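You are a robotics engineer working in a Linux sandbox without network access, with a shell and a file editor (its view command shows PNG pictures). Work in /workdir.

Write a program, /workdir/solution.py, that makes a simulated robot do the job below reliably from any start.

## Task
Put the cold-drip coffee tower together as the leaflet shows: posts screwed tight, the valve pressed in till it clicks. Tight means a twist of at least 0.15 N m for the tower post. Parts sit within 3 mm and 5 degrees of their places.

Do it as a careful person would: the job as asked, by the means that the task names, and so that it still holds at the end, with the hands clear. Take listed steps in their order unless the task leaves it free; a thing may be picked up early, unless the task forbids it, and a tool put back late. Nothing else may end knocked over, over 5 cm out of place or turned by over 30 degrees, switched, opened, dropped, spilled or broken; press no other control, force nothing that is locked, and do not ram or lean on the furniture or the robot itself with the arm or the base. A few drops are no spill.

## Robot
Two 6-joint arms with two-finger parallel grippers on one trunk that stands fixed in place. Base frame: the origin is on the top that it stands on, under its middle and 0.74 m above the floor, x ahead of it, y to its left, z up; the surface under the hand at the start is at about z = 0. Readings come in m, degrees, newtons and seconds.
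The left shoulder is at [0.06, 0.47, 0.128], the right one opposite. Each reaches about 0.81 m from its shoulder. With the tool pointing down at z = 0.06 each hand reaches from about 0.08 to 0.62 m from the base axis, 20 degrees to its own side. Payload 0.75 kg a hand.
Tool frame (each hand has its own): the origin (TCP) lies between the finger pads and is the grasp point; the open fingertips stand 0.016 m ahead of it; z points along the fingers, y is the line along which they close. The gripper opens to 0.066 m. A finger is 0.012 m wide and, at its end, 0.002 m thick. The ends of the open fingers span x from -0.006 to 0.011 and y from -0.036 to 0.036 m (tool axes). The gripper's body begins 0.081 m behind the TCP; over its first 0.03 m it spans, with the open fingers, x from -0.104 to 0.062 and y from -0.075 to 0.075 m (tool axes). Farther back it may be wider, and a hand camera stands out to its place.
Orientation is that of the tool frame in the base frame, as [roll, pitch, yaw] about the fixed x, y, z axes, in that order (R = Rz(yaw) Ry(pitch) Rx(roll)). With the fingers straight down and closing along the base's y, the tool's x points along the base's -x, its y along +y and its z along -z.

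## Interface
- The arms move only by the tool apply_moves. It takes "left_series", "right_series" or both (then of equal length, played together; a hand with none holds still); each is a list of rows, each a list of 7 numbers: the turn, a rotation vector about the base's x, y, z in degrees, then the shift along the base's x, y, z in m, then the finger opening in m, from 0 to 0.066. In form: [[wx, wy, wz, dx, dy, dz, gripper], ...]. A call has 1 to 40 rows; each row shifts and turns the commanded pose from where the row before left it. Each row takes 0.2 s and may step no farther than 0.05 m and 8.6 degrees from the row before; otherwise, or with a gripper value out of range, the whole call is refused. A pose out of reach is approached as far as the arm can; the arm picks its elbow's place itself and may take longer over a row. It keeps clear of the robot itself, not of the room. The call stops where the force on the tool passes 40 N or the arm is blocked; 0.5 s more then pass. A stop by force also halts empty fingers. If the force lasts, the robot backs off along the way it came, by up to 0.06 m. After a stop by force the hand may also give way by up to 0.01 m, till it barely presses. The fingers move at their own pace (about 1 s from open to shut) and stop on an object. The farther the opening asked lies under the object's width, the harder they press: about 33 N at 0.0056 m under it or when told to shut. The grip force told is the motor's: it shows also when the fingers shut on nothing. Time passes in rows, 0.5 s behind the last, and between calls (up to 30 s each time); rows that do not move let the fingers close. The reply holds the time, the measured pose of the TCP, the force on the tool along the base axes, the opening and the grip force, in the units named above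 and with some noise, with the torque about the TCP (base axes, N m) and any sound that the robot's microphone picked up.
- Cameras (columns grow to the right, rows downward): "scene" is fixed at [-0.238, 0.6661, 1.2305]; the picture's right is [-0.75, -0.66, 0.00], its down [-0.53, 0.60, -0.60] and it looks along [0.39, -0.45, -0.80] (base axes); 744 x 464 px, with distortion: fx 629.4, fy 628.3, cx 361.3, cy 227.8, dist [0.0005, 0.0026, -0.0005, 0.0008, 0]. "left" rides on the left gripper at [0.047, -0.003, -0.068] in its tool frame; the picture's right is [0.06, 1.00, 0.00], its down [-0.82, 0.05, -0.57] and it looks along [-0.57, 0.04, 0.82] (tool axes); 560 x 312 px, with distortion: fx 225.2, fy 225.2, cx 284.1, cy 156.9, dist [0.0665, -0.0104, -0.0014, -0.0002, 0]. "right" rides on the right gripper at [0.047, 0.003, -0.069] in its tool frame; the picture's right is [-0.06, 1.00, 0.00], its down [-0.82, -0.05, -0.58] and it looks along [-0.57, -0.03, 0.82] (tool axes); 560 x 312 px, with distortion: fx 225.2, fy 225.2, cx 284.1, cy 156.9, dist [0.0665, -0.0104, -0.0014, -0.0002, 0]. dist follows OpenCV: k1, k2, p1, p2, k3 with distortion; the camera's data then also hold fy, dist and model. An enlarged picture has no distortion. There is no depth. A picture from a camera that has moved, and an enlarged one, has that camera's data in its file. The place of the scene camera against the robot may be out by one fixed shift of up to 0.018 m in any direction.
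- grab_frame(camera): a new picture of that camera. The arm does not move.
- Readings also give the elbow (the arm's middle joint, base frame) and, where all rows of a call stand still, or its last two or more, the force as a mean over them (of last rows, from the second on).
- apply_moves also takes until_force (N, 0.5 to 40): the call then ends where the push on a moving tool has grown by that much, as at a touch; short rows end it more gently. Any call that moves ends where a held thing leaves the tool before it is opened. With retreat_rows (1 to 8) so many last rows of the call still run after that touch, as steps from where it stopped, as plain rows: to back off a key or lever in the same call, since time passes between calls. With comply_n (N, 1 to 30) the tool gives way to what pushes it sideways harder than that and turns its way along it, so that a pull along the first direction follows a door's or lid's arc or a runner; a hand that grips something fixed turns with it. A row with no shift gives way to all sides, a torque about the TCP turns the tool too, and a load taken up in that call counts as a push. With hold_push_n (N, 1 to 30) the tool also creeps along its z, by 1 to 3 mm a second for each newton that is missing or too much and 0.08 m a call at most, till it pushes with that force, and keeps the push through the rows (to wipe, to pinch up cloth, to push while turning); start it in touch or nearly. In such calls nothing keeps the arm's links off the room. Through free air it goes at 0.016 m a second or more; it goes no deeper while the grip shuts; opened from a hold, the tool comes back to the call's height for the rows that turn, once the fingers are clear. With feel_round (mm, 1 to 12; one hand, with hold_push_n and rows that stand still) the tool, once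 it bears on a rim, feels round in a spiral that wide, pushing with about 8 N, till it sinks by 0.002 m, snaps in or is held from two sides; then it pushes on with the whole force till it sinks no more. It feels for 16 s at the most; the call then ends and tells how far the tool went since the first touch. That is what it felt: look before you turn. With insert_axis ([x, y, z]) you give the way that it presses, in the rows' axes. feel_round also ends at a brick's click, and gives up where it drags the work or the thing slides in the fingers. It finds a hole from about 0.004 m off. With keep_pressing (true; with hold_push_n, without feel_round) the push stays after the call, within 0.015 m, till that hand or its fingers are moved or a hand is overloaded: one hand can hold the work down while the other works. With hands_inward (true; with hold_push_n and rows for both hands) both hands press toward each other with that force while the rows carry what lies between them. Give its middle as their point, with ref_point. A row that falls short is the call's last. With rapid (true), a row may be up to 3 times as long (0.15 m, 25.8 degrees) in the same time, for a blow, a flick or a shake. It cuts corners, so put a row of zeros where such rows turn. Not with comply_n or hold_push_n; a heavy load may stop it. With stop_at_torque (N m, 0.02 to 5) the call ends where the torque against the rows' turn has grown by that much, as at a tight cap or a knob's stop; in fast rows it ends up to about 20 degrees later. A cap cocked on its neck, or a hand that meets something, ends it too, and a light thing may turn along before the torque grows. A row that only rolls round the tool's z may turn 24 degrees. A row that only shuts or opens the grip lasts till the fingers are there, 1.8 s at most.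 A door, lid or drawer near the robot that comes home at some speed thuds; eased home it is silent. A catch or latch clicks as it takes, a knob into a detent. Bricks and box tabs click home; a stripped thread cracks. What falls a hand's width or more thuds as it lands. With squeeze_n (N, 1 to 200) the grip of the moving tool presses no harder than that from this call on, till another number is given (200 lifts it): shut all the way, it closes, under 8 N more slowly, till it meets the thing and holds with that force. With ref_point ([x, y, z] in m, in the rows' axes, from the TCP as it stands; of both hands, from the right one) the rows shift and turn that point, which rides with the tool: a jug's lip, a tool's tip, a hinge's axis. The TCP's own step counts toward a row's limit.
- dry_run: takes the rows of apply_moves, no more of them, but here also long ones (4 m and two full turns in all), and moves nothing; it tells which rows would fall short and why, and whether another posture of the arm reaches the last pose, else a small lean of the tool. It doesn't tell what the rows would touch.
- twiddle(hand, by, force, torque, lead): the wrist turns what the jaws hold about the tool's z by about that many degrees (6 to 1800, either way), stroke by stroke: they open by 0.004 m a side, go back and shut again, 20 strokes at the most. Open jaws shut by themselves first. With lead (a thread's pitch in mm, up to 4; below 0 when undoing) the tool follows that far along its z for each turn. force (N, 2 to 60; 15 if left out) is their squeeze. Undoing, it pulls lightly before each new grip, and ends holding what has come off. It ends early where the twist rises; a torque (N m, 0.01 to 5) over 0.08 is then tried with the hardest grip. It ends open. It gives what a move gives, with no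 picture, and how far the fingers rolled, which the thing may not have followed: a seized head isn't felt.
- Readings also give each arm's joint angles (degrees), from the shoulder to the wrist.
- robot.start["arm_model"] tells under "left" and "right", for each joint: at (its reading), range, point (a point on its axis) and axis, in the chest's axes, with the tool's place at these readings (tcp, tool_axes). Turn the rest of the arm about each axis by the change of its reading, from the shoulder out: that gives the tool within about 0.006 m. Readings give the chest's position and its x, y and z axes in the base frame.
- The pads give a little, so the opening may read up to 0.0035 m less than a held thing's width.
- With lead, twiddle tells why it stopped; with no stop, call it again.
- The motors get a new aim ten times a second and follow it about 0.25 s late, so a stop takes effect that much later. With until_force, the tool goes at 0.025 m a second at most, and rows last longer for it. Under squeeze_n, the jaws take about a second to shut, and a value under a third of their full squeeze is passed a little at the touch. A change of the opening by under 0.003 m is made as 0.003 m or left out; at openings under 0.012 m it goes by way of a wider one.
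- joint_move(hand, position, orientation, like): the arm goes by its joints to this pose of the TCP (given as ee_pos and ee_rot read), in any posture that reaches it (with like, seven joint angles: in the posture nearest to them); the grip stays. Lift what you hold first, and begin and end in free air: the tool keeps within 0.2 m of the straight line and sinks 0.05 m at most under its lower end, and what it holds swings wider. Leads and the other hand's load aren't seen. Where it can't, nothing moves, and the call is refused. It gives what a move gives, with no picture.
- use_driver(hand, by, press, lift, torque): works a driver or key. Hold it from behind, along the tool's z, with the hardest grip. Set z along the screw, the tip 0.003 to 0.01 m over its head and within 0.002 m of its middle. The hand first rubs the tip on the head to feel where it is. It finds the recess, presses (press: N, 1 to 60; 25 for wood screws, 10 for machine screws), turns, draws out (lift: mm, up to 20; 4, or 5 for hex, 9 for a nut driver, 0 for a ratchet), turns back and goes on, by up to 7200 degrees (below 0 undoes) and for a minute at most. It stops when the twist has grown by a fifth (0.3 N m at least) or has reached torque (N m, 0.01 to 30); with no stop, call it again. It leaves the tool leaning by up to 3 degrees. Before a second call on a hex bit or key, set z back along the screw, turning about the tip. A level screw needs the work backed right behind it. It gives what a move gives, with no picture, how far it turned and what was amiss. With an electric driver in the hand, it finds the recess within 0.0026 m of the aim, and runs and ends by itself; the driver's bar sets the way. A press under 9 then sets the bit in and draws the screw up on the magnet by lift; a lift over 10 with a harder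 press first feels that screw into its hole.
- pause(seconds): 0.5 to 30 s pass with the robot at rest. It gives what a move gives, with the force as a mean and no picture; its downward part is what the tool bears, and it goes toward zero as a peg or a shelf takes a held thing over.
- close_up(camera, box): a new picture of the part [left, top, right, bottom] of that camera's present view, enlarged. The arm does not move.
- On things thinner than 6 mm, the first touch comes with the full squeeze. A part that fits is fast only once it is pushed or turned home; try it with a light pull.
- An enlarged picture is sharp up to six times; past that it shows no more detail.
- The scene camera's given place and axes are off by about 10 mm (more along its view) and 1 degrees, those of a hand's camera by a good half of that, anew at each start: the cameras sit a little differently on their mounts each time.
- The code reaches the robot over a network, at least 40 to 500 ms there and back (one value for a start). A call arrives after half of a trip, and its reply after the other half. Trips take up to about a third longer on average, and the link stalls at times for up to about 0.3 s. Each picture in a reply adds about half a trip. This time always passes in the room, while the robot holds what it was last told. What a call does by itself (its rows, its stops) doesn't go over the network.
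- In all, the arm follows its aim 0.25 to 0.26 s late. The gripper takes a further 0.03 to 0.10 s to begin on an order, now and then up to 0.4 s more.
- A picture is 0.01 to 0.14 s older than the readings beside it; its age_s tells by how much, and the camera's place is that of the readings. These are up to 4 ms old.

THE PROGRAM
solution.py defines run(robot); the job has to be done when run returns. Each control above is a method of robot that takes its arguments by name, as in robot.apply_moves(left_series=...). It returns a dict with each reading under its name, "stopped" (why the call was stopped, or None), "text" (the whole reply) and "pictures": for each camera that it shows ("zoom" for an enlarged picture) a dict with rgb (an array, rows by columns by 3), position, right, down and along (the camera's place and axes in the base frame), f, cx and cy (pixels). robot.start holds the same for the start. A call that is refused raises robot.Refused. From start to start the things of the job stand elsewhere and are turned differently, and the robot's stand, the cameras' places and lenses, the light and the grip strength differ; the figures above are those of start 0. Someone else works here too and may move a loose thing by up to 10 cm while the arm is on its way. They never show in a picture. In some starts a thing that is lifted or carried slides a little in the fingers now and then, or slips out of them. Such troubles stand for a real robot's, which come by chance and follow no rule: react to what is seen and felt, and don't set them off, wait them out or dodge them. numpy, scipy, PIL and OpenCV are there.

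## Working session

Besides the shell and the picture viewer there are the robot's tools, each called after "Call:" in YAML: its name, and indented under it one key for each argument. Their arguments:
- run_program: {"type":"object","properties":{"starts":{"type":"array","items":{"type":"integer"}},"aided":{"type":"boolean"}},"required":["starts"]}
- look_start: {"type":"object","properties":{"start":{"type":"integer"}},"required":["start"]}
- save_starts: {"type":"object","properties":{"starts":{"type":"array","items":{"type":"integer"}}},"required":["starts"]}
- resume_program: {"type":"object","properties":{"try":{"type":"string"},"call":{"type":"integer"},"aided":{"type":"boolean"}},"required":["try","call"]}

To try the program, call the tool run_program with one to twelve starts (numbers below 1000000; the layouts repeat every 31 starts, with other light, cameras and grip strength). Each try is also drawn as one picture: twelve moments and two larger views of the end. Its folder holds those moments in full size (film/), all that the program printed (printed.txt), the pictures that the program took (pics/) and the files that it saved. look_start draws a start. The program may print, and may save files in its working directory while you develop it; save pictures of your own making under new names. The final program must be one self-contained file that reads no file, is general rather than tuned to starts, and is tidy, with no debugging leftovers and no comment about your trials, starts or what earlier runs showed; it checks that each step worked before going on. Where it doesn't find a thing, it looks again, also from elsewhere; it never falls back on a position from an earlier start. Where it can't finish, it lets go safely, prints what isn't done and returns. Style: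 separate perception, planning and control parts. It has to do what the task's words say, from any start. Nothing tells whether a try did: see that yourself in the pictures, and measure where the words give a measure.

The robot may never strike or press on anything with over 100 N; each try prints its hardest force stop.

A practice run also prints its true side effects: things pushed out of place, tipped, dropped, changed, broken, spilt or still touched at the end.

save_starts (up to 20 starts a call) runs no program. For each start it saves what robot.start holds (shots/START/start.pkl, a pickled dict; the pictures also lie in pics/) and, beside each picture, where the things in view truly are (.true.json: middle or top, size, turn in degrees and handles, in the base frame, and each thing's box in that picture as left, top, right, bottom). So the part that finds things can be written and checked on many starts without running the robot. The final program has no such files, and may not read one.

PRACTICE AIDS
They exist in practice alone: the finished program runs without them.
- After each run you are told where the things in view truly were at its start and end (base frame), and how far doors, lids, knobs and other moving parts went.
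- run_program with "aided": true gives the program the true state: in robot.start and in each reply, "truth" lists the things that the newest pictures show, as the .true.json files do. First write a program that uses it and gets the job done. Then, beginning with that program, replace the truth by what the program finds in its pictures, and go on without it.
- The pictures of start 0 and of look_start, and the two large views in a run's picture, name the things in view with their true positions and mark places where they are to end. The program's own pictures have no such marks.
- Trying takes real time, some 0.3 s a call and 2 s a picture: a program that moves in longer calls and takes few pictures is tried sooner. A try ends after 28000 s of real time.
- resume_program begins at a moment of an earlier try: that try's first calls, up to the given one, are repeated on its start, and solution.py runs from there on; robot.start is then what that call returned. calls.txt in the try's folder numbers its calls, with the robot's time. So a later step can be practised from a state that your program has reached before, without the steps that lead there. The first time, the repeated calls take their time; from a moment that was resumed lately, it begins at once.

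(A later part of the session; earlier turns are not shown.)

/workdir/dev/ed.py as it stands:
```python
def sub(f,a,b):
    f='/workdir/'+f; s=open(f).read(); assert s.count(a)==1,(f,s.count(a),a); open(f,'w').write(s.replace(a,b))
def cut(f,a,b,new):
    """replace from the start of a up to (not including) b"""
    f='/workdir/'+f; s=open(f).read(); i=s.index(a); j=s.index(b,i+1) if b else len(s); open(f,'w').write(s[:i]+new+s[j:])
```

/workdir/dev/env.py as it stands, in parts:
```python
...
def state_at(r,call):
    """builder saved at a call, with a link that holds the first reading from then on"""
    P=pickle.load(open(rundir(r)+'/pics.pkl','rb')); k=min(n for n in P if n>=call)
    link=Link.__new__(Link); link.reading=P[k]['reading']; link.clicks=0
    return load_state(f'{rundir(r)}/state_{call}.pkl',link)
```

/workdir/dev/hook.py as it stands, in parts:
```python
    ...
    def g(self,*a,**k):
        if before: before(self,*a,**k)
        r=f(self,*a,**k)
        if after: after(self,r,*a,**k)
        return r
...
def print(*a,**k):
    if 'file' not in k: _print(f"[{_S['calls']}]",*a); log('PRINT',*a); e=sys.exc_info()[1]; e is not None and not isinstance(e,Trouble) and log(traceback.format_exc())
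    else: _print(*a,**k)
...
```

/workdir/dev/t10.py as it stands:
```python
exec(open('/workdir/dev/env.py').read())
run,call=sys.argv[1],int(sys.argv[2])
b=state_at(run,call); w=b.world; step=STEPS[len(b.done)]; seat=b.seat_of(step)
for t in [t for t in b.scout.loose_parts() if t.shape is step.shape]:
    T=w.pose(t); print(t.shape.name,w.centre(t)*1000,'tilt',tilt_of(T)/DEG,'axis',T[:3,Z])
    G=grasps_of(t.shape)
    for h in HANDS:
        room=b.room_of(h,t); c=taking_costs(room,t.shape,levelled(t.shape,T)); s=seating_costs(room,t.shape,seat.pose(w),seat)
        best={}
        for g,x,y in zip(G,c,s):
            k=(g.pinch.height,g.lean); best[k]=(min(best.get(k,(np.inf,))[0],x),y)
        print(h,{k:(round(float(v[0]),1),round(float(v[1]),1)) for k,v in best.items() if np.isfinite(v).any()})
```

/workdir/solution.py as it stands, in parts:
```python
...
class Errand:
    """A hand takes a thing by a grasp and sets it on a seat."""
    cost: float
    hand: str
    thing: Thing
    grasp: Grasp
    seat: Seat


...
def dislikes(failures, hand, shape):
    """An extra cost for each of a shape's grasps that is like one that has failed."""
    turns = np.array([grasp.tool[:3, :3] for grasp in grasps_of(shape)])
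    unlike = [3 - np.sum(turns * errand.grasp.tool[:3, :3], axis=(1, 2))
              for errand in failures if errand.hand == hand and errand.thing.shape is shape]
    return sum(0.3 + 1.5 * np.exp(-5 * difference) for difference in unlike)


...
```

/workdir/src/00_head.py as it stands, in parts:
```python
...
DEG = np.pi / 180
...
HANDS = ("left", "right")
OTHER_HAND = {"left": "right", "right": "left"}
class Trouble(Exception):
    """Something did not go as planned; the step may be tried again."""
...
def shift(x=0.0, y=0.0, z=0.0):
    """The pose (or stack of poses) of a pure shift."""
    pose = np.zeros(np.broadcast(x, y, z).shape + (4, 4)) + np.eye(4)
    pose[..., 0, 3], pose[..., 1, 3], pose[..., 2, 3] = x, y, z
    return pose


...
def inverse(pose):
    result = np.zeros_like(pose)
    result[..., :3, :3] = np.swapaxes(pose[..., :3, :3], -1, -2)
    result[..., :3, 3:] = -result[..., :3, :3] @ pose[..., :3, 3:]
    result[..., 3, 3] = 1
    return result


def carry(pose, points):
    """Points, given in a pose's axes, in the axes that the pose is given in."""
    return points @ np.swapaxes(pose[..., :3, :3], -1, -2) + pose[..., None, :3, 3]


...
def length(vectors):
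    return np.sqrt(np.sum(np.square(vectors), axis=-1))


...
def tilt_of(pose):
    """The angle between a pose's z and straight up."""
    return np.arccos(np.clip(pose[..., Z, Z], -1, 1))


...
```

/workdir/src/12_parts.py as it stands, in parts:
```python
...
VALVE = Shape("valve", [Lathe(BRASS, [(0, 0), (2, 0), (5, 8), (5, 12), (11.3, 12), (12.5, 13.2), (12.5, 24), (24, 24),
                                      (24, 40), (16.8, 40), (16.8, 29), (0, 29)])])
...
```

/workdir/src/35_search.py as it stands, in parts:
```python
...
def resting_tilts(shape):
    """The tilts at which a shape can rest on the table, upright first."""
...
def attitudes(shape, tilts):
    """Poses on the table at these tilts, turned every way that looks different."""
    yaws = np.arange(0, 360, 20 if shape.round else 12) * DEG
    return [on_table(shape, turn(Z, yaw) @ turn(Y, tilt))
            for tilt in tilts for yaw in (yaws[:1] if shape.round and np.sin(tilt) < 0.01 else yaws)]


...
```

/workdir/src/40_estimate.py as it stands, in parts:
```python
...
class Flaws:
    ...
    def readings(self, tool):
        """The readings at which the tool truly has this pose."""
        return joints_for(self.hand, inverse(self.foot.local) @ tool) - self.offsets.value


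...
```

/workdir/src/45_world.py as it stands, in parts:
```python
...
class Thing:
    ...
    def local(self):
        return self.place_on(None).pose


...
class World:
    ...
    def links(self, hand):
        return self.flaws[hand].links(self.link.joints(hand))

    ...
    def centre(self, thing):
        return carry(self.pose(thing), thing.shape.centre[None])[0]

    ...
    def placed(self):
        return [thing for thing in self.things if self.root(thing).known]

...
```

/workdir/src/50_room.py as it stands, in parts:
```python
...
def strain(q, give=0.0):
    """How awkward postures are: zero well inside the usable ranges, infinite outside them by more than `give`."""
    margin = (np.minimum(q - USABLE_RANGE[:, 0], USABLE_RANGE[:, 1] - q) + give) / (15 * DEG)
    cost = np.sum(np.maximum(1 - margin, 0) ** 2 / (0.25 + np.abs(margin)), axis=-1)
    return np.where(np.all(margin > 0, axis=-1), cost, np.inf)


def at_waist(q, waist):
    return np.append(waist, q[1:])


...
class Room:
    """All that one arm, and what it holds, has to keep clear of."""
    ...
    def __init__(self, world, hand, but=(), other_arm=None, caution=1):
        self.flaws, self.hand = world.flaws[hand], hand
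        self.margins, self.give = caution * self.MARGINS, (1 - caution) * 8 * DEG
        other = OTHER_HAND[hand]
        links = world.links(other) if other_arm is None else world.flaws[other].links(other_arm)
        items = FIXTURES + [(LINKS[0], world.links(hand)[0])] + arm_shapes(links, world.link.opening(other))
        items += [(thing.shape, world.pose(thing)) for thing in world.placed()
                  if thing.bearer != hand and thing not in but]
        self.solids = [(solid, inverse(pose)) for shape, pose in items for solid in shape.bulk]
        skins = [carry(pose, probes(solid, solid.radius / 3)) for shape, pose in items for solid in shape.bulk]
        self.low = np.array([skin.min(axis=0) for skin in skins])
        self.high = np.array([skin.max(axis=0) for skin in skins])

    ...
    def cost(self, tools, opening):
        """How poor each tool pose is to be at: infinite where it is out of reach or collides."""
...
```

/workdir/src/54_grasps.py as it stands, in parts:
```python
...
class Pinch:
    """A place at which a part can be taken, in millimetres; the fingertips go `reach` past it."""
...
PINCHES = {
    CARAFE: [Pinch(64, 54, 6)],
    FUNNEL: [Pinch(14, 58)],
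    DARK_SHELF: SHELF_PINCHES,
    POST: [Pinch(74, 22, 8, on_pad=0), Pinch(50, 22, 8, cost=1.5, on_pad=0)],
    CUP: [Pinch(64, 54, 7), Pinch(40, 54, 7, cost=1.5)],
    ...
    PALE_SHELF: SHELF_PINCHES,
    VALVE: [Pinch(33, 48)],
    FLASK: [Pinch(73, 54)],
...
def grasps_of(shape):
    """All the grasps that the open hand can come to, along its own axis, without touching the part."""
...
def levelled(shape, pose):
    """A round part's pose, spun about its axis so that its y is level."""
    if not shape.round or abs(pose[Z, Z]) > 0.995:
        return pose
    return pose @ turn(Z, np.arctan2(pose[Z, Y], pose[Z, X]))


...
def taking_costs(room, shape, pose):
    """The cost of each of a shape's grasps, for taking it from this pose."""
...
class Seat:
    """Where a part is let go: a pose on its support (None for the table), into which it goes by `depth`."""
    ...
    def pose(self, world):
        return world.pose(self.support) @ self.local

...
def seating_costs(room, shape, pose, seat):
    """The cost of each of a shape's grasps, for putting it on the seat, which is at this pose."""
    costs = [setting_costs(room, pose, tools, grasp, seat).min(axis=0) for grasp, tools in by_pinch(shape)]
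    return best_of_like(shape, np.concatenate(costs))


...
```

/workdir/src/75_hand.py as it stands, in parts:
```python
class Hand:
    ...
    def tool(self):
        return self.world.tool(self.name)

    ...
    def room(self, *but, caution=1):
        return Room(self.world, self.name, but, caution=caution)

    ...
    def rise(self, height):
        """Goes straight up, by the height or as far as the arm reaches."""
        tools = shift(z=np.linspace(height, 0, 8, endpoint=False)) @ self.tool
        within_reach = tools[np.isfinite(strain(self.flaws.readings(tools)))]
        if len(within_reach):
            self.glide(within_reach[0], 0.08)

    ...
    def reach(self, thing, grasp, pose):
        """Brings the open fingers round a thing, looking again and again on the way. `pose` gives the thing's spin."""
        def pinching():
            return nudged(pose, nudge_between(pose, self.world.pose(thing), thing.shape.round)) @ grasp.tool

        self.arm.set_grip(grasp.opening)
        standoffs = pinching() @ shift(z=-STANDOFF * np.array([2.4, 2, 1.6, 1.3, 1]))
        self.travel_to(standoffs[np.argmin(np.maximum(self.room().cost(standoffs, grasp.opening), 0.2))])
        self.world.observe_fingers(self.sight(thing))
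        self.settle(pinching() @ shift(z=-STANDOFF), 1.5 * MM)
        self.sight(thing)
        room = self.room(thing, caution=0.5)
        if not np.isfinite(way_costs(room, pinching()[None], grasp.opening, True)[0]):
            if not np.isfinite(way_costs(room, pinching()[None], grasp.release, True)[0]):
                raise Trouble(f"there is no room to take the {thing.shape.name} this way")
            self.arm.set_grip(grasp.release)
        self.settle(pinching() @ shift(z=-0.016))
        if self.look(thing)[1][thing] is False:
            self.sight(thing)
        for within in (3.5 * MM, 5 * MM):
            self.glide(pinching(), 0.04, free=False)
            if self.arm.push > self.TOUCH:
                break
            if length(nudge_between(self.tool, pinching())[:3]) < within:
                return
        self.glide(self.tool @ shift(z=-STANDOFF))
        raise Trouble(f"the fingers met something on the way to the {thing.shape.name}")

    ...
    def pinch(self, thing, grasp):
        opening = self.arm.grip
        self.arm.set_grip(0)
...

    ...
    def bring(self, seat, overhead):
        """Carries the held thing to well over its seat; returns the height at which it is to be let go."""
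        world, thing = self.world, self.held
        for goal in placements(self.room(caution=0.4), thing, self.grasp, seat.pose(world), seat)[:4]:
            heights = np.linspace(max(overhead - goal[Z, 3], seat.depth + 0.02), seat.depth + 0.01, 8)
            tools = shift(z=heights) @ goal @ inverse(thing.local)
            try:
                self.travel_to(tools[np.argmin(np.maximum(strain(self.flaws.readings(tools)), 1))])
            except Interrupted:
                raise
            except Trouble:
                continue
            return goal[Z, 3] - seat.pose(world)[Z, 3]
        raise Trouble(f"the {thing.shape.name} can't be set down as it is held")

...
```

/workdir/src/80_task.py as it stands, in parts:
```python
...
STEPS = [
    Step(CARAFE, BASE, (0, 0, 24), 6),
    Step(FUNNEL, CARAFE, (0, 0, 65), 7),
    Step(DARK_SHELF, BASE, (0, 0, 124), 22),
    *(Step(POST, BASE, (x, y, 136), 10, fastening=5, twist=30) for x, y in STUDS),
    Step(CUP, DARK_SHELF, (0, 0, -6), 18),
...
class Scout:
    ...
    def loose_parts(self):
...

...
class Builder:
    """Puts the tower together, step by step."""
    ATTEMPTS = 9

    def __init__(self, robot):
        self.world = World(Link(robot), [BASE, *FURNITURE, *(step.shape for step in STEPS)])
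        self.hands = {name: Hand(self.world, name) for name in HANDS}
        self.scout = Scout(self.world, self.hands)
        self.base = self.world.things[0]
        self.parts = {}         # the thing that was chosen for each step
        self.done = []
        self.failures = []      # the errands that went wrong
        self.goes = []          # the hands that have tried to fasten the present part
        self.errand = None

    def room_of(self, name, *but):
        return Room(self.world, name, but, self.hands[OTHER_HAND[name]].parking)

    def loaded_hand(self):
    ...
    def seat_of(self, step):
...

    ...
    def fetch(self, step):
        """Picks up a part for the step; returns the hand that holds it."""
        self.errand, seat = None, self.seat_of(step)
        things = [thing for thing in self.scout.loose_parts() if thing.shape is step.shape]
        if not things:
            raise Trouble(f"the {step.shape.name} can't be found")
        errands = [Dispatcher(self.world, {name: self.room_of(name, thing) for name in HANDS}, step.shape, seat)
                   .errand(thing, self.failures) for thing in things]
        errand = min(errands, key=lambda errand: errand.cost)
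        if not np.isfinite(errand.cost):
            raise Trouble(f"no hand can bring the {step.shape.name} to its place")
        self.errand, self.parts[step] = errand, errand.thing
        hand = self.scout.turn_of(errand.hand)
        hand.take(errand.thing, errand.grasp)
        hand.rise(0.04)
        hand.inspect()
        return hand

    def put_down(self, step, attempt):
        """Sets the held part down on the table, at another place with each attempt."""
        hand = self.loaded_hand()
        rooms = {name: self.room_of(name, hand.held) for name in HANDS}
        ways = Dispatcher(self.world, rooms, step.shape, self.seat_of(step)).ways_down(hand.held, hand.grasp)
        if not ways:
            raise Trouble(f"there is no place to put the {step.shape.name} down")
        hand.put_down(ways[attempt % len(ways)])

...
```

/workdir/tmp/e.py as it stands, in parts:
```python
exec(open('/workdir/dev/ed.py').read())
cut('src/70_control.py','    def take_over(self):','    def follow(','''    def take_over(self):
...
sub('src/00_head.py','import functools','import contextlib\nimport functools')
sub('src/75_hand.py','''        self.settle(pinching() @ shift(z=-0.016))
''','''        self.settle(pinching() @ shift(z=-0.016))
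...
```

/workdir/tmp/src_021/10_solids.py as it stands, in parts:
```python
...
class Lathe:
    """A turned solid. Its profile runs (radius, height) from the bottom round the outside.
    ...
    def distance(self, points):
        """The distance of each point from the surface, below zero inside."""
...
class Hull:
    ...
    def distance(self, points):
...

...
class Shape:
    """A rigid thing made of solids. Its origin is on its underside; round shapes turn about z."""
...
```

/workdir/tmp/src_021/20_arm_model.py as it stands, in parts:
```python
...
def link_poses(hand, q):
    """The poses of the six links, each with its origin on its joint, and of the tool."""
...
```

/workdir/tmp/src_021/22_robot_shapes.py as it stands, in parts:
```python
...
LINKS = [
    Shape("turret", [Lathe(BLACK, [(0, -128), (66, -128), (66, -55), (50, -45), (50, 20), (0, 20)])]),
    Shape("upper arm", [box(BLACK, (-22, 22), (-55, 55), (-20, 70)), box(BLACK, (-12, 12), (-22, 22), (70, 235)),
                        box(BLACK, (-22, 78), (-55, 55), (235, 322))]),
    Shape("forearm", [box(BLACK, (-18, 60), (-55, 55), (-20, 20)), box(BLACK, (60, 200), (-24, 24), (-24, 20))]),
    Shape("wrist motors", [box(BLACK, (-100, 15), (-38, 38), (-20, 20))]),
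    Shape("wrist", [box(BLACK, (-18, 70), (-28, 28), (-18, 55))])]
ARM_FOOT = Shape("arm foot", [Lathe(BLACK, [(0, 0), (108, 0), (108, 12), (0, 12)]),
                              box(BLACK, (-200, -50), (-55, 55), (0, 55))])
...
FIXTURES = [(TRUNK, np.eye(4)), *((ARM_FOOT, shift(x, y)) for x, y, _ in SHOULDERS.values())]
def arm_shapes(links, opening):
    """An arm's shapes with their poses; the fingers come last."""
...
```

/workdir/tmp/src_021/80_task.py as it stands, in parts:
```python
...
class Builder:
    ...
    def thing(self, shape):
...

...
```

View /workdir/tmp/a.png

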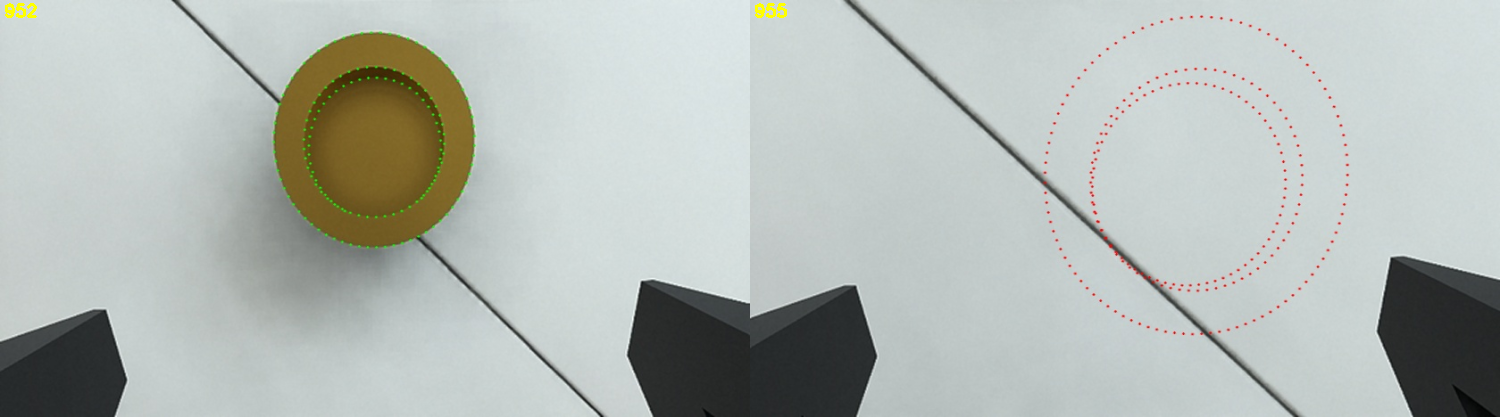

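```bash
cd /workdir && awk -F'[][ ]' '$2>=765 && $2<=812' runs/028_start43/log.txt | grep -v -E "shot|fingers|in hand" | cut -c1-330 | head -44; awk -F'[][ ]' '$2>=860 && $2<=960' runs/028_start43/log.txt | grep -E "errand|take |PUT|MOVED|PRINT|RECON" | cut -c1-150
```

```text
[765 1402s 1461]       grip 0 -> 0.0 26.0
[765 1402s 1461] PRINT FORCED DROP filter stone
[765 1402s 1461] PRINT filter stone: forced drop
[765 1402s 1461] STATE recover
[766 1403s 1462]       grip 0 -> 0.0 25.9
[766 1403s 1462] LOSE filter stone
[767 1405s 1463]       glide  [ 0.  -2.1  0.2] [-0.4 -0.  -0.1] F [-0.4, 1.3, -3.7] T [0.12, -0.07, -0.03] z 141.0
[768 1410s 1465]       travel right [-15. -52. 150.   0.  45.   0.] err [-0.3 -3.8  2.3]
[772 1410s 1469]    verify True  err[-3.3  0.9 -0. ] tilt 0.0/0
[772 1410s 1469] SEARCH ['filter stone']
[773 1410s 1470] find; lost: []
[775 1417s 1473]       travel right [ 57.4 -61.  136.1   1.4 100.3  -0.7] err [-1.3 -1.6  1.1]
[776 1419s 1474]       grip 66.0 -> 65.9 0.0
[778 1422s 1476]       travel right [119.2 -44.9 134.1 -12.6 106.1  32.9] err [-2.7  0.8 -1. ]
[779 1422s 1477] reconsider err[-2.9 -1.  -0.5] tilt 0.0/0
[779 1422s 1477] DISOWN filter stone
[779 1422s 1477] LOSE filter stone
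[779 1422s 1479] RECONSIDERED filter stone err[-1.8  0.5 -0.5] tilt 0.0/0
[779 1422s 1480] search done; missing []
[779 1422s 1482]   errand 7.8 right 0 RELAY [0.2 0. ]
[779 1422s 1482]   take right filter stone 38.5 (0, 0) lean 0 yaw 105
[780 1429s 1485]       grip 26.0 -> 25.9 0.0
[781 1433s 1486]       travel right [ 58.8 -43.4 138.5   1.3  84.3 -43.7] err [ 0.  -0.5 -0.9]
[783 1436s 1488]       glide  [ 0.9 -1.2  0.7] [-0.1 -0.5 -0. ] F [-1.5, -1.1, 3.4] T [-0.15, 0.04, 0.04] z 96.3
[785 1438s 1490]       glide  [-0.  -0.9 -0.2] [ 0.3  0.  -0.1] F [-0.8, 0.4, 4.6] T [-0.15, 0.03, 0.02] z 66.4
[786 1440s 1490]       glide  [0.8 0.6 0.8] [ 0.1  0.1 -0.1] F [-2.1, -3.9, -1.7] T [0.11, -0.07, -0.04] z 67.4
[787 1441s 1491]       glide  [-0.7 -0.3 -0.4] [ 0.  -0.3 -0.2] F [2.4, 3.4, -1.2] T [-0.02, 0.02, 0.01] z 66.1
[788 1442s 1492]       glide  [-0.   0.8  0.2] [ 0.   0.2 -0.1] F [-1.0, -4.1, -1.8] T [0.13, -0.04, -0.02] z 66.8
[789 1443s 1492]       glide  [-0.2  0.3  0.8] [-0.1  0.   0. ] F [3.2, 4.6, -0.9] T [0.15, -0.04, -0.03] z 67.4
[791 1445s 1494]    REPLY apply_moves None ['clock: 1445.0\nleft_ee_pos: [0.2136, 0.6219, 0.1603]\nleft_ee_rot: [-179.7, 38.1, -135.0]\nleft_force: [-0.1, -0.3, -0.1]\nleft_ft_torque: [-0.01, 0.04, 0.03]\nleft_gripper_width: 0.0363\nleft_grasp_force: 0.0\nleft_joint angles: [-44.9, -53.3, 0.0, 150.5, 0.3, 44.8, -0.2]\nleft_elbow
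[792 1446s 1494] PRINT filter stone: a pose was out of reach
[792 1446s 1494] STATE recover
[793 1448s 1495]       glide  [2.4 1.2 0.4] [ 0.  0. -0.] F [0.2, 1.0, -4.3] T [0.16, -0.06, -0.01] z 106.7
[794 1453s 1498]       travel right [-15. -52. 150.   0.  45.   0.] err [ 1.2 -1.8  1.3]
[798 1453s 1501]    verify True  err[-3.3  0.9 -0. ] tilt 0.0/0
[798 1453s 1503]   errand 8.2 right 10 RELAY [0.2 0. ]
[798 1453s 1503]   take right filter stone 38.5 (0, 0) lean 10 yaw 300
[799 1459s 1505]       grip 26.0 -> 25.9 0.0
[800 1464s 1507]       travel right [ 73.9 -35.9 135.5  -5.4  87.  137.4] err [-0.5 -1.3 -0.9]
[802 1467s 1509]       glide  [0.2 0.1 1.3] [-0.1  0.4  0.1] F [-0.5, -0.3, 2.8] T [-0.11, 0.04, -0.04] z 96.2
[804 1470s 1511]       glide  [-1.3  0.7  0.8] [-0.   0.2  0.1] F [-0.5, -0.5, 3.8] T [-0.15, 0.11, -0.03] z 67.2
[805 1471s 1512]       glide  [-0.1  0.5 -0.1] [-0.  -0.1  0.3] F [-1.2, -0.5, 3.3] T [-0.15, 0.08, -0.06] z 66.3
[807 1472s 1513]    REPLY apply_moves None ['clock: 1472.5\nleft_ee_pos: [0.2136, 0.6219, 0.1603]\nleft_ee_rot: [-179.7, 38.1, -135.0]\nleft_force: [-0.4, 0.2, -0.3]\nleft_ft_torque: [-0.01, 0.01, 0.01]\nleft_gripper_width: 0.0363\nleft_grasp_force: 0.0\nleft_joint angles: [-44.9, -53.3, 0.0, 150.5, 0.3, 44.8, -0.2]\nleft_elbow:
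[808 1474s 1514] PRINT filter stone: a pose was out of reach
[865 1571s 1590]   errand 10.0 right -10 RELAY [ 0.2 -0.1]
[865 1571s 1590]   take right filter stone 38.5 (0, 0) lean -10 yaw 75
[877 1594s 1604]   PUT DOWN [190. -80.]
[897 1622s 1630]   errand 2.9 left -20 direct
[897 1622s 1630]   take left filter stone 38.5 (0, 0) lean -20 yaw 30
[901 1638s 1638] MOVED filter stone [194. -81.  22.] -> [251. -41.  22.] tilt 0 yaw -151.0
[903 1639s 1640] PRINT filter stone: the filter stone is not where it was
[916 1666s 1664] RECONSIDERED filter stone err[-4.4  0.1 -0.5] tilt 0.0/0
[916 1666s 1665]   errand 3.2 left -20 direct
[917 1676s 1670]   take left filter stone 38.5 (0, 0) lean -20 yaw 195
[927 1696s 1683] MOVED filter stone [251. -41.  22.] -> [251. -41.  25.] tilt 0 yaw -151.0
[941 1716s 1707] MOVED grounds cup [421.  42. 155.] -> [424.  41. 155.] tilt 0 yaw -144.0
[951 1729s 1728]   errand 2.9 right 30 direct
[952 1738s 1732]   take right sprinkler dish 14 (0, 0) lean 30 yaw 315
```

```bash
cd /workdir && python3 dev/t10.py 028_start45 451 | cut -c1-700; python3 dev/t10.py 028_start47 409 | cut -c1-700;  python3 - <<'E'
exec(open('/workdir/dev/env.py').read())
for s in PINCHES: print(s.name,np.round(np.array(resting_tilts(s))/DEG),{p.height:sorted({abs(g.lean) for g in grasps_of(s) if g.pinch is p})[-1] for p in PINCHES[s]})
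E
```

```text
post [ 246.03 -359.32   11.73] tilt 89.39073368724465 axis [0.91 0.4  0.01]
left {(74, -70): (inf, 5.1), (74, -60): (inf, 4.3), (74, -50): (inf, 2.3), (74, -40): (inf, 1.5), (74, 30): (inf, 0.7), (74, 40): (inf, 1.6), (74, 50): (inf, 2.4), (74, 60): (inf, 4.3), (74, 70): (inf, 5.1), (50, -70): (inf, 5.8), (50, -60): (inf, 5.0), (50, -50): (inf, 4.4), (50, 30): (inf, 3.5), (50, 50): (inf, 4.4), (50, 60): (inf, 5.0), (50, 70): (inf, 5.8)}
right {(74, -70): (inf, 3.6), (74, -60): (inf, 2.7), (74, -50): (inf, 1.6), (74, -40): (inf, 1.0), (74, -30): (inf, 0.6), (74, -20): (inf, 0.3), (74, -10): (inf, 0.1), (74, 0): (inf, 0.0), (74, 10): (inf, 0.1), (74, 20): (inf, 0.3), (74, 30): (inf, 0.6), (74, 40): (inf, 1.0), (74, 50): (inf, 1.6), (74, 60): (inf, 2.7), (74, 70): (inf, 3.6), (74, 100): (1.7, inf), (74, 110): (4.9, inf), (50, -70): (inf, 4.3), (50, -60): (inf, 3.2), (50, -50): (inf, 2.5), (50, -40): (inf, 1.9), (50, -30): (inf, 1.3), (50, -20): (inf, 1.0), (50, -10): (inf, 0.8), (50, 0): (inf, 0.8), (50, 10): (inf, 0.8), (50, 20): (inf, 1.0), (50, 30): (inf, 1.3), (50, 40): (inf, 2.0), (50, 50): (inf, 2.5), (50, 60): (inf, 3.2
post [100.73 -71.42  11.44] tilt 89.98933477892459 axis [0.03 1.   0.  ]
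left {(74, -100): (1.7, inf), (74, -50): (inf, 2.3), (74, -40): (inf, 1.6), (74, 30): (inf, 1.1), (74, 40): (inf, 3.1), (74, 50): (inf, 2.4), (50, -90): (1.3, inf), (50, -70): (inf, 5.9), (50, 30): (inf, 3.6), (50, 70): (inf, 5.9)}
right {(74, -70): (inf, 5.1), (74, -60): (inf, 4.2), (74, -50): (inf, 1.6), (74, -40): (inf, 1.0), (74, -30): (inf, 0.6), (74, -20): (inf, 0.4), (74, -10): (inf, 2.4), (74, 10): (inf, 0.2), (74, 20): (inf, 0.3), (74, 30): (inf, 0.6), (74, 40): (inf, 1.1), (74, 50): (inf, 1.8), (74, 60): (inf, 4.2), (74, 70): (inf, 5.1), (74, 100): (3.0, inf), (50, -70): (inf, 5.8), (50, -60): (inf, 5.0), (50, -50): (inf, 4.3), (50, -40): (inf, 3.8), (50, -30): (inf, 1.4), (50, -20): (inf, 1.1), (50, -10): (inf, 1.0), (50, 10): (inf, 0.8), (50, 20): (inf, 1.0), (50, 30): (inf, 1.4), (50, 40): (inf, 3.8), (50, 50): (inf, 4.3), (50, 60): (inf, 5.0), (50, 70): (inf, 5.8), (50, 90): (1.3, inf), (50, 100): (2.4, i
carafe [  0.  90. 112. 180.] {64: 110}
funnel [  0.  90. 180.] {14: 180}
dark shelf [0.] {8: 180}
post [  0.  90. 180.] {74: 180, 50: 180}
cup [  0.  90. 180.] {64: 180, 40: 180}
filter stone [  0. 114. 180.] {38.5: 130}
sprinkler dish [  0.  90. 180.] {14: 180}
pale shelf [0.] {8: 180}
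valve [  0.  47.  90. 180.] {33: 180}
flask [  0.  26.  90. 180.] {73: 110}
lid [  0.  90. 142. 180.] {23: 80, 10.5: 180}
```

```bash
cd /workdir && sed -n '789,792p' runs/028_start43/calls.txt | cut -c1-900; grep -E "^\[(791|807|824) " runs/028_start43/log.txt | cut -c1-700 | head -3; python3 - <<'E'
import pickle,numpy as np
np.set_printoptions(precision=2,suppress=True,linewidth=170)
R=pickle.load(open('/workdir/runs/028_start43/rec.pkl','rb'))
for r in R:
    if r['call'] in (785,789,791,792,805,807,808): print(r['call'],np.degrees(r['aim']),np.degrees(r['q']),r['force'],r['rows'])
E
grep -l "out of reach" runs/02*/log.txt; ls runs/028_start43 | grep -v -E "^v[0-9]|^state"
```

```text
789 1443.0 s apply_moves
790 1443.2 s close_up
791 1445.0 s apply_moves
792 1445.9 s joint_move
[791 1445s 1494]    REPLY apply_moves None ['clock: 1445.0\nleft_ee_pos: [0.2136, 0.6219, 0.1603]\nleft_ee_rot: [-179.7, 38.1, -135.0]\nleft_force: [-0.1, -0.3, -0.1]\nleft_ft_torque: [-0.01, 0.04, 0.03]\nleft_gripper_width: 0.0363\nleft_grasp_force: 0.0\nleft_joint angles: [-44.9, -53.3, 0.0, 150.5, 0.3, 44.8, -0.2]\nleft_elbow: [-0.0849, 0.3249, 0.355]\nright_ee_pos: [0.1281, -0.3484, 0.0584]\nright_ee_rot: [179.4, 1.5, -78.1]\nright_force: [1.0, -1.']
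[807 1472s 1513]    REPLY apply_moves None ['clock: 1472.5\nleft_ee_pos: [0.2136, 0.6219, 0.1603]\nleft_ee_rot: [-179.7, 38.1, -135.0]\nleft_force: [-0.4, 0.2, -0.3]\nleft_ft_torque: [-0.01, 0.01, 0.01]\nleft_gripper_width: 0.0363\nleft_grasp_force: 0.0\nleft_joint angles: [-44.9, -53.3, 0.0, 150.5, 0.3, 44.8, -0.2]\nleft_elbow: [-0.0849, 0.3249, 0.355]\nright_ee_pos: [0.1259, -0.348, 0.0649]\nright_ee_rot: [-179.6, 9.0, 116.9]\nright_force: [-0.2, -0.']
[824 1500s 1534]    REPLY apply_moves None ['clock: 1499.6\nleft_ee_pos: [0.2136, 0.6219, 0.1603]\nleft_ee_rot: [-179.7, 38.1, -135.0]\nleft_force: [-0.3, 1.0, 0.2]\nleft_ft_torque: [0.02, -0.01, 0.0]\nleft_gripper_width: 0.0363\nleft_grasp_force: 0.0\nleft_joint angles: [-44.9, -53.3, 0.0, 150.5, 0.3, 44.8, -0.2]\nleft_elbow: [-0.0849, 0.3249, 0.355]\nright_ee_pos: [0.1366, -0.3509, 0.0696]\nright_ee_rot: [179.1, -10.9, 176.7]\nright_force: [-0.8, -1.']
785 [ 57.88 -35.49 153.31   1.94  61.8  -44.64] [ 58.37 -36.74 153.72   1.73  62.14 -44.24] [-0.8, 0.4, 4.6] 6
789 [ 58.09 -36.7  153.2    1.63  62.27 -44.57] [ 58.89 -36.36 153.31   1.57  62.44 -43.73] [3.2, 4.6, -0.9] 2
792 [ 57.95 -34.56 154.26   1.85  59.11 -44.83] [ 57.76 -34.76 154.9    1.88  59.22 -45.2 ] [-2.4, -2.9, -0.2] 6
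805 [ 70.42 -29.7  151.05  -7.01  65.53 137.15] [ 70.6  -30.12 150.73  -6.81  65.93 136.86] [-1.2, -0.5, 3.3] 2
808 [ 70.55 -29.92 150.81  -6.99  65.14 137.29] [ 70.6  -29.64 151.01  -6.85  65.32 137.55] [0.0, -2.2, -1.2] 6
runs/021_start13/log.txt
runs/022_start13/log.txt
runs/024_start6/log.txt
runs/026_start3/log.txt
runs/028_start43/log.txt
calls.txt
film
film.png
log.txt
pics
pics.pkl
printed.txt
rec.pkl
solution.py
```

```bash
cd /workdir && for r in 021_start13 022_start13 024_start6 026_start3; do echo $r; grep -B2 "out of reach" runs/$r/log.txt | cut -c1-420 | sed -e 's/clock.*right_ee_pos/../' | head -4; done; python3 - <<'E'
exec(open('/workdir/dev/env.py').read())
R=pickle.load(open('/workdir/runs/028_start43/rec.pkl','rb'))
b=state_at('028_start43',792); w=b.world
tur=[(LINKS[0],link_poses('right',np.zeros(6))[0]),(ARM_FOOT,shift(.06,-.47))]
for r in R:
    if r['call'] in (792,808,825,841,859,873,874):
        L=link_poses('right',r['q']); out=[]
        for s,T in arm_shapes(L,r['opening'])[4:]:
            out.append([round(float(t.distance(carry(inverse(U)@T,s.skin)).min()*1000)) for t,U in tur+[(LINKS[1],L[1])]])
        print(r['call'],(r['q']/DEG).round(),(L[-1][:3,3]*1000).round(),r['opening'],out)
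E
```

```text
021_start13
         ~~~~^^^^^^^^^^^^^^^
  File "solution.py", line 1906, in command
    raise Interrupted(reply["stopped"] or "a pose was out of reach")
022_start13
[870 1511s 1350]    shot right f512 0.3s flask:Y 0.82/0.75/4, lid:N 0.39/1.00 | err[ 7.3 -5.4  0. ] tilt 0.0/0
[871 1513s 1351]       glide  [-0.6 -0.2  0.5] [ 0.1  0.1 -0.2] F [-0.5, 0.6, 2.3] T [-0.14, 0.02, -0.11] z 88.7
[872 1515s 1352] PRINT flask: a pose was out of reach
024_start6
[204 399s 321]    shot left f642 0.1s post:Y 0.87/1.00/3 | err[-2.6  4.   0. ] tilt 0.0/0
[204 399s 321]    fingers True 0.84 3
[205 401s 322]    REPLY apply_moves None ['clock: 400.9\nleft_ee_pos: [0.128, -0.0977, 0.1937]\nleft_ee_rot: [-177.5, 8.2, 87.5]\nleft_force: [-0.9, 3.9, -0.6]\nleft_ft_torque: [-0.16, -0.07, 0.02]\nleft_gripper_width: 0.0352\nleft_grasp_force: 0.1\nleft_joint angles: [81.8, 51.5, 0.0, 14.2, 4.2, 106.7, -9.5]\nleft_elbow: [0.0991, 0.2011, 0.2682]\nleft hand out of reach, approached as far as the arm can: row 1 (row 1
[205 401s 322] PRINT post: a pose was out of reach
026_start3
[131 280s 379]       grip 66.0 -> 65.9 0.2
[132 281s 380]    REPLY apply_moves None ['..: [0.454, -0.0212, 0.1603]\nright_ee_rot: [177.6, -21.7
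[132 281s 380] PRINT funnel: a pose was out of reach
--
792 [ 58. -35. 155.   2.  59. -45.] [ 130. -349.   58.] 0.0259 [[80, 132, 110], [25, 84, 38], [41, 34, 60], [35, 71, 39]]
808 [ 71. -30. 151.  -7.  65. 138.] [ 126. -348.   65.] 0.0259 [[94, 131, 125], [25, 86, 41], [43, 41, 52], [40, 65, 52]]
825 [ 45. -30. 150.  10.  66.  44.] [ 137. -350.   69.] 0.0259 [[97, 143, 127], [25, 89, 54], [48, 46, 57], [40, 93, 54]]
841 [  47.  -30.  151.   10.   66. -134.] [ 132. -349.   69.] 0.0259 [[94, 142, 125], [21, 103, 48], [46, 45, 53], [41, 92, 53]]
859 [ 84. -23. 150. -15.  67. -40.] [ 120. -345.   58.] 0.0259 [[93, 116, 125], [25, 70, 53], [42, 34, 56], [40, 59, 54]]
874 [ 62. -24. 150.  -1.  63.  -9.] [ 130. -346.   51.] 0.0259 [[102, 121, 133], [39, 81, 59], [62, 33, 74], [62, 69, 72]]
```

```bash
cd /workdir && cat > src/56_errands.py <<'E'
@dataclass(eq=False)
class Errand:
    """A hand takes a thing by a grasp and sets it on a seat."""
    cost: float
    hand: str
    thing: Thing
    grasp: Grasp
    seat: Seat


DETOUR_COST = 4.5


def rests(world, thing):
    """Seats on free parts of the table: as upright as the thing rests safely, then on its side if it has toppled."""
    shape = thing.shape
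    spots = np.array(list(itertools.product(np.arange(0.13, 0.52, 0.02), np.arange(-0.4, 0.41, 0.02), [0.01])))
    others = FIXTURES + [(other.shape, world.pose(other)) for other in world.placed() if other is not thing]
    space = np.min([other.distance(carry(inverse(pose), spots)) for other, pose in others], axis=0) - shape.radius
    chosen = []
    for k in np.argsort(0.03 * length(spots - [0.3, 0, 0]) - np.minimum(space, 0.06)):
        if space[k] > 0.01 and all(length(spots[k] - other) > 0.1 for other in chosen):
            chosen.append(spots[k])
    tilts = [resting_tilts(shape)[shape is VALVE]]
    if shape.round and tilt_of(world.pose(thing)) > 75 * DEG:
        tilts.append(np.pi / 2)
    for tilt in tilts:
        ways = attitudes(shape, [tilt])[::3]
        for spot, way in itertools.product(chosen[:10 if len(ways) == 1 else 6], ways):
            yield Seat(None, shift(*spot[:2]) @ way, 0.01)


def dislikes(failures, hand, shape):
    """An extra cost for each of a shape's grasps that is like one that has failed."""
    turns = np.array([grasp.tool[:3, :3] for grasp in grasps_of(shape)])
    unlike = [3 - np.sum(turns * errand.grasp.tool[:3, :3], axis=(1, 2))
              for errand in failures if errand.hand == hand and errand.thing.shape is shape]
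    return sum((0.3 + 1.5 * np.exp(-5 * difference) for difference in unlike), np.zeros(len(turns)))


class Dispatcher:
    """Chooses by which hand and grasp, and by way of which rests on the table, a thing gets to its seat.

    Costs come as tables with a row for each hand and a column for each grasp.
    """

    def __init__(self, world, rooms, thing, seat):
        self.world, self.rooms, self.thing = world, rooms, thing
        self.seats, self.remaining = [seat], [self._setting(seat)]

    def _setting(self, seat):
        return np.array([seating_costs(room, self.thing.shape, seat.pose(self.world), seat) for room in self.rooms])

    def _taking(self, pose):
        return np.array([taking_costs(room, self.thing.shape, levelled(self.thing.shape, pose)) for room in self.rooms])

    def _onward(self, rest):
        """The least cost of getting from a rest to the seat, by the ways known so far."""
        return np.min(self._taking(rest.local) + self.remaining)

    def errand(self, failures):
        """The first errand of the best way for a thing that lies about; its cost is infinite if there is none."""
        shape = self.thing.shape
        taking = self._taking(self.world.pose(self.thing)) + [dislikes(failures, hand, shape) for hand in HANDS]
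        hopeless = taking.min() + self.remaining[0].min() + DETOUR_COST
        for rest in rests(self.world, self.thing):
            if np.min(taking + self.remaining) > hopeless and np.isfinite(onward := self._onward(rest)):
                self.seats.append(rest)
                self.remaining.append(self._setting(rest) + DETOUR_COST + onward)
        costs = taking + self.remaining
        seat, hand, grasp = np.unravel_index(costs.argmin(), costs.shape)
        return Errand(costs.min(), HANDS[hand], self.thing, grasps_of(shape)[grasp], self.seats[seat])

    def ways_down(self, grasp):
        """The rests on which the thing can be put down from the hand that holds it, best first."""
        cell = HANDS.index(self.thing.bearer), grasps_of(self.thing.shape).index(grasp)
        options = [(cost + min(self._onward(rest), 30), rest) for rest in rests(self.world, self.thing)
                   if np.isfinite(cost := self._setting(rest)[cell])]
        return [rest for _, rest in sorted(options, key=lambda option: option[0])]


E
python3 - <<'E'
exec(open('dev/ed.py').read())
sub('src/56_errands.py','hopeless = taking','least_by_detour = taking'); sub('src/56_errands.py','> hopeless and','> least_by_detour and')
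sub('src/54_grasps.py',"VALVE: [Pinch(33, 48)],","VALVE: [Pinch(33, 48), Pinch(28, 48, 4, cost=2)],")
sub('src/22_robot_shapes.py','ARM_FOOT = Shape(','''# The robot keeps its gripper out of this zone round its own turret.
TURRET_ZONE = Shape("turret zone", [Lathe(BLACK, [(0, -128), (90, -128), (90, -45), (75, -25), (75, 45), (0, 45)])])
ARM_FOOT = Shape(''')
sub('src/50_room.py',"[(LINKS[0], world.links(hand)[0])]","[(TURRET_ZONE, world.links(hand)[0])]")
sub('src/50_room.py','''def at_waist(''','''def first_easy(costs, enough):
    """The index of the first cost that is low enough, else of the lowest; of the last if all are infinite."""
    return np.argmin(np.maximum(costs, enough)) if np.isfinite(costs).any() else -1


def at_waist(''')
sub('src/75_hand.py',"standoffs[np.argmin(np.maximum(self.room().cost(standoffs, grasp.opening), 0.2))]","standoffs[first_easy(self.room().cost(standoffs, grasp.opening), 0.2)]")
sub('src/75_hand.py',"tools[np.argmin(np.maximum(strain(self.flaws.readings(tools)), 1))]","tools[first_easy(strain(self.flaws.readings(tools)), 1)]")
sub('src/75_hand.py',"within_reach = tools[np.isfinite(strain(self.flaws.readings(tools)))]","within_reach = tools[np.isfinite(strain(self.flaws.readings(tools), 5 * DEG))]")
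cut('src/80_task.py','''        errands = [Dispatcher(''','''        self.errand, self.parts[step]''','''        for caution in (1, 0.6):
            errand = min((self.dispatcher(thing, step, caution).errand(self.failures) for thing in things),
                         key=lambda errand: errand.cost)
            if np.isfinite(errand.cost):
                break
        else:
            raise Trouble(f"no hand can bring the {step.shape.name} to its place")
''')
sub('src/80_task.py',"        self.errand, seat = None, self.seat_of(step)\n","        self.errand = None\n")
cut('src/80_task.py','''        rooms = {name: self.room_of(name, hand.held)''','''        if not ways:''','''        ways = self.dispatcher(hand.held, step, 0.6).ways_down(hand.grasp)
''')
sub('src/80_task.py','''    def room_of(self, name, *but):
        return Room(self.world, name, but, self.hands[OTHER_HAND[name]].parking)
''','''    def room_of(self, name, *but, caution=1):
        return Room(self.world, name, but, self.hands[OTHER_HAND[name]].parking, caution)

    def dispatcher(self, thing, step, caution):
        rooms = [self.room_of(name, thing, caution=caution) for name in HANDS]
        return Dispatcher(self.world, rooms, thing, self.seat_of(step))
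''')
sub('src/80_task.py',"ATTEMPTS = 9","ATTEMPTS = 14")
E
cat dev/ed.py; sed -n '/def fetch/,/def overhead/p' src/80_task.py; cat > dev/plan.py <<'E'
exec(open('/workdir/dev/env.py').read())
def plan(run,call):
    b=state_at(run,call); w=b.world
    step=STEPS[len(b.done)]; shape=step.shape
    for v in [t for t in b.scout.loose_parts() if t.shape is shape]:
      for caution in (1,.6):
        t0=time.time(); e=b.dispatcher(v,step,caution).errand([])
        print(run,shape.name,w.centre(v)*1000,round(tilt_of(w.pose(v))/DEG),'cost',round(e.cost,1),e.hand,e.grasp.lean,e.grasp.yaw,e.grasp.pinch.height,'direct' if e.seat.support else (e.seat.local[:2,3],e.seat.local[:3,Z]),round(time.time()-t0,1))
    return b
if __name__=='__main__':
    for c in sys.argv[2:]: plan(sys.argv[1],int(c))
E
python3 dev/plan.py 028_start41 977; python3 dev/plan.py 028_start43 480 792 1146; python3 dev/plan.py 028_start45 451; python3 dev/plan.py 028_start47 409; python3 dev/plan.py 028_start44 893
```

```text
def sub(f,a,b):
    f='/workdir/'+f; s=open(f).read(); assert s.count(a)==1,(f,s.count(a),a); open(f,'w').write(s.replace(a,b))
def cut(f,a,b,new):
    """replace from the start of a up to (not including) b"""
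    f='/workdir/'+f; s=open(f).read(); i=s.index(a); j=s.index(b,i+1) if b else len(s); open(f,'w').write(s[:i]+new+s[j:])
    def fetch(self, step):
        """Picks up a part for the step; returns the hand that holds it."""
        self.errand = None
        things = [thing for thing in self.scout.loose_parts() if thing.shape is step.shape]
        if not things:
            raise Trouble(f"the {step.shape.name} can't be found")
        for caution in (1, 0.6):
            errand = min((self.dispatcher(thing, step, caution).errand(self.failures) for thing in things),
                         key=lambda errand: errand.cost)
            if np.isfinite(errand.cost):
                break
        else:
            raise Trouble(f"no hand can bring the {step.shape.name} to its place")
        self.errand, self.parts[step] = errand, errand.thing
        hand = self.scout.turn_of(errand.hand)
        hand.take(errand.thing, errand.grasp)
        hand.rise(0.04)
        hand.inspect()
        return hand

    def put_down(self, step, attempt):
        """Sets the held part down on the table, at another place with each attempt."""
        hand = self.loaded_hand()
        ways = self.dispatcher(hand.held, step, 0.6).ways_down(hand.grasp)
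        if not ways:
            raise Trouble(f"there is no place to put the {step.shape.name} down")
        hand.put_down(ways[attempt % len(ways)])

    def overhead(self):
028_start41 valve [ 717.03 -178.67   19.59] 180 cost 12.8 right -130 0 28 (array([ 0.19, -0.18]), array([1., 0., 0.])) 19.1
028_start41 valve [ 717.03 -178.67   19.59] 180 cost 12.5 right -130 330 28 (array([ 0.19, -0.18]), array([1., 0., 0.])) 28.7
028_start43 post [ 133.54 -157.88    8.67] 90 cost inf left -170 0 74 direct 0.6
028_start43 post [ 133.54 -157.88    8.67] 90 cost 6.7 right 50 180 50 direct 0.6
028_start43 filter stone [ 129.17 -353.09   21.56] 0 cost 7.9 right -20 105 38.5 (array([ 0.19, -0.08]), array([0., 0., 1.])) 2.7
028_start43 filter stone [ 129.17 -353.09   21.56] 0 cost 7.0 right -30 105 38.5 direct 0.7
028_start43 valve [ 585.45 -236.48   19.95] 179 cost 12.6 right -130 285 28 (array([ 0.18, -0.16]), array([ 0.5 , -0.87,  0.  ])) 23.4
028_start43 valve [ 585.45 -236.48   19.95] 179 cost 12.5 right -130 285 28 (array([ 0.2, -0.2]), array([-0.5 ,  0.87,  0.  ])) 35.7
028_start45 post [ 246.03 -359.32   11.73] 89 cost inf left -170 0 74 direct 11.8
028_start45 post [ 246.03 -359.32   11.73] 89 cost 11.9 right 100 180 74 (array([ 0.18, -0.28]), array([-1.,  0.,  0.])) 19.2
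028_start47 post [100.73 -71.42  11.44] 90 cost 12.5 right 90 180 50 (array([ 0.1 , -0.06]), array([ 0.5 , -0.87,  0.  ])) 14.5
028_start47 post [100.73 -71.42  11.44] 90 cost 10.4 left -100 0 74 (array([ 0.1 , -0.06]), array([ 0.5 , -0.87,  0.  ])) 19.8
028_start44 filter stone [281.83   7.55  21.5 ] 0 cost 3.7 left 20 45 38.5 direct 0.6
028_start44 filter stone [281.83   7.55  21.5 ] 0 cost 3.0 left 20 60 38.5 direct 0.7
```

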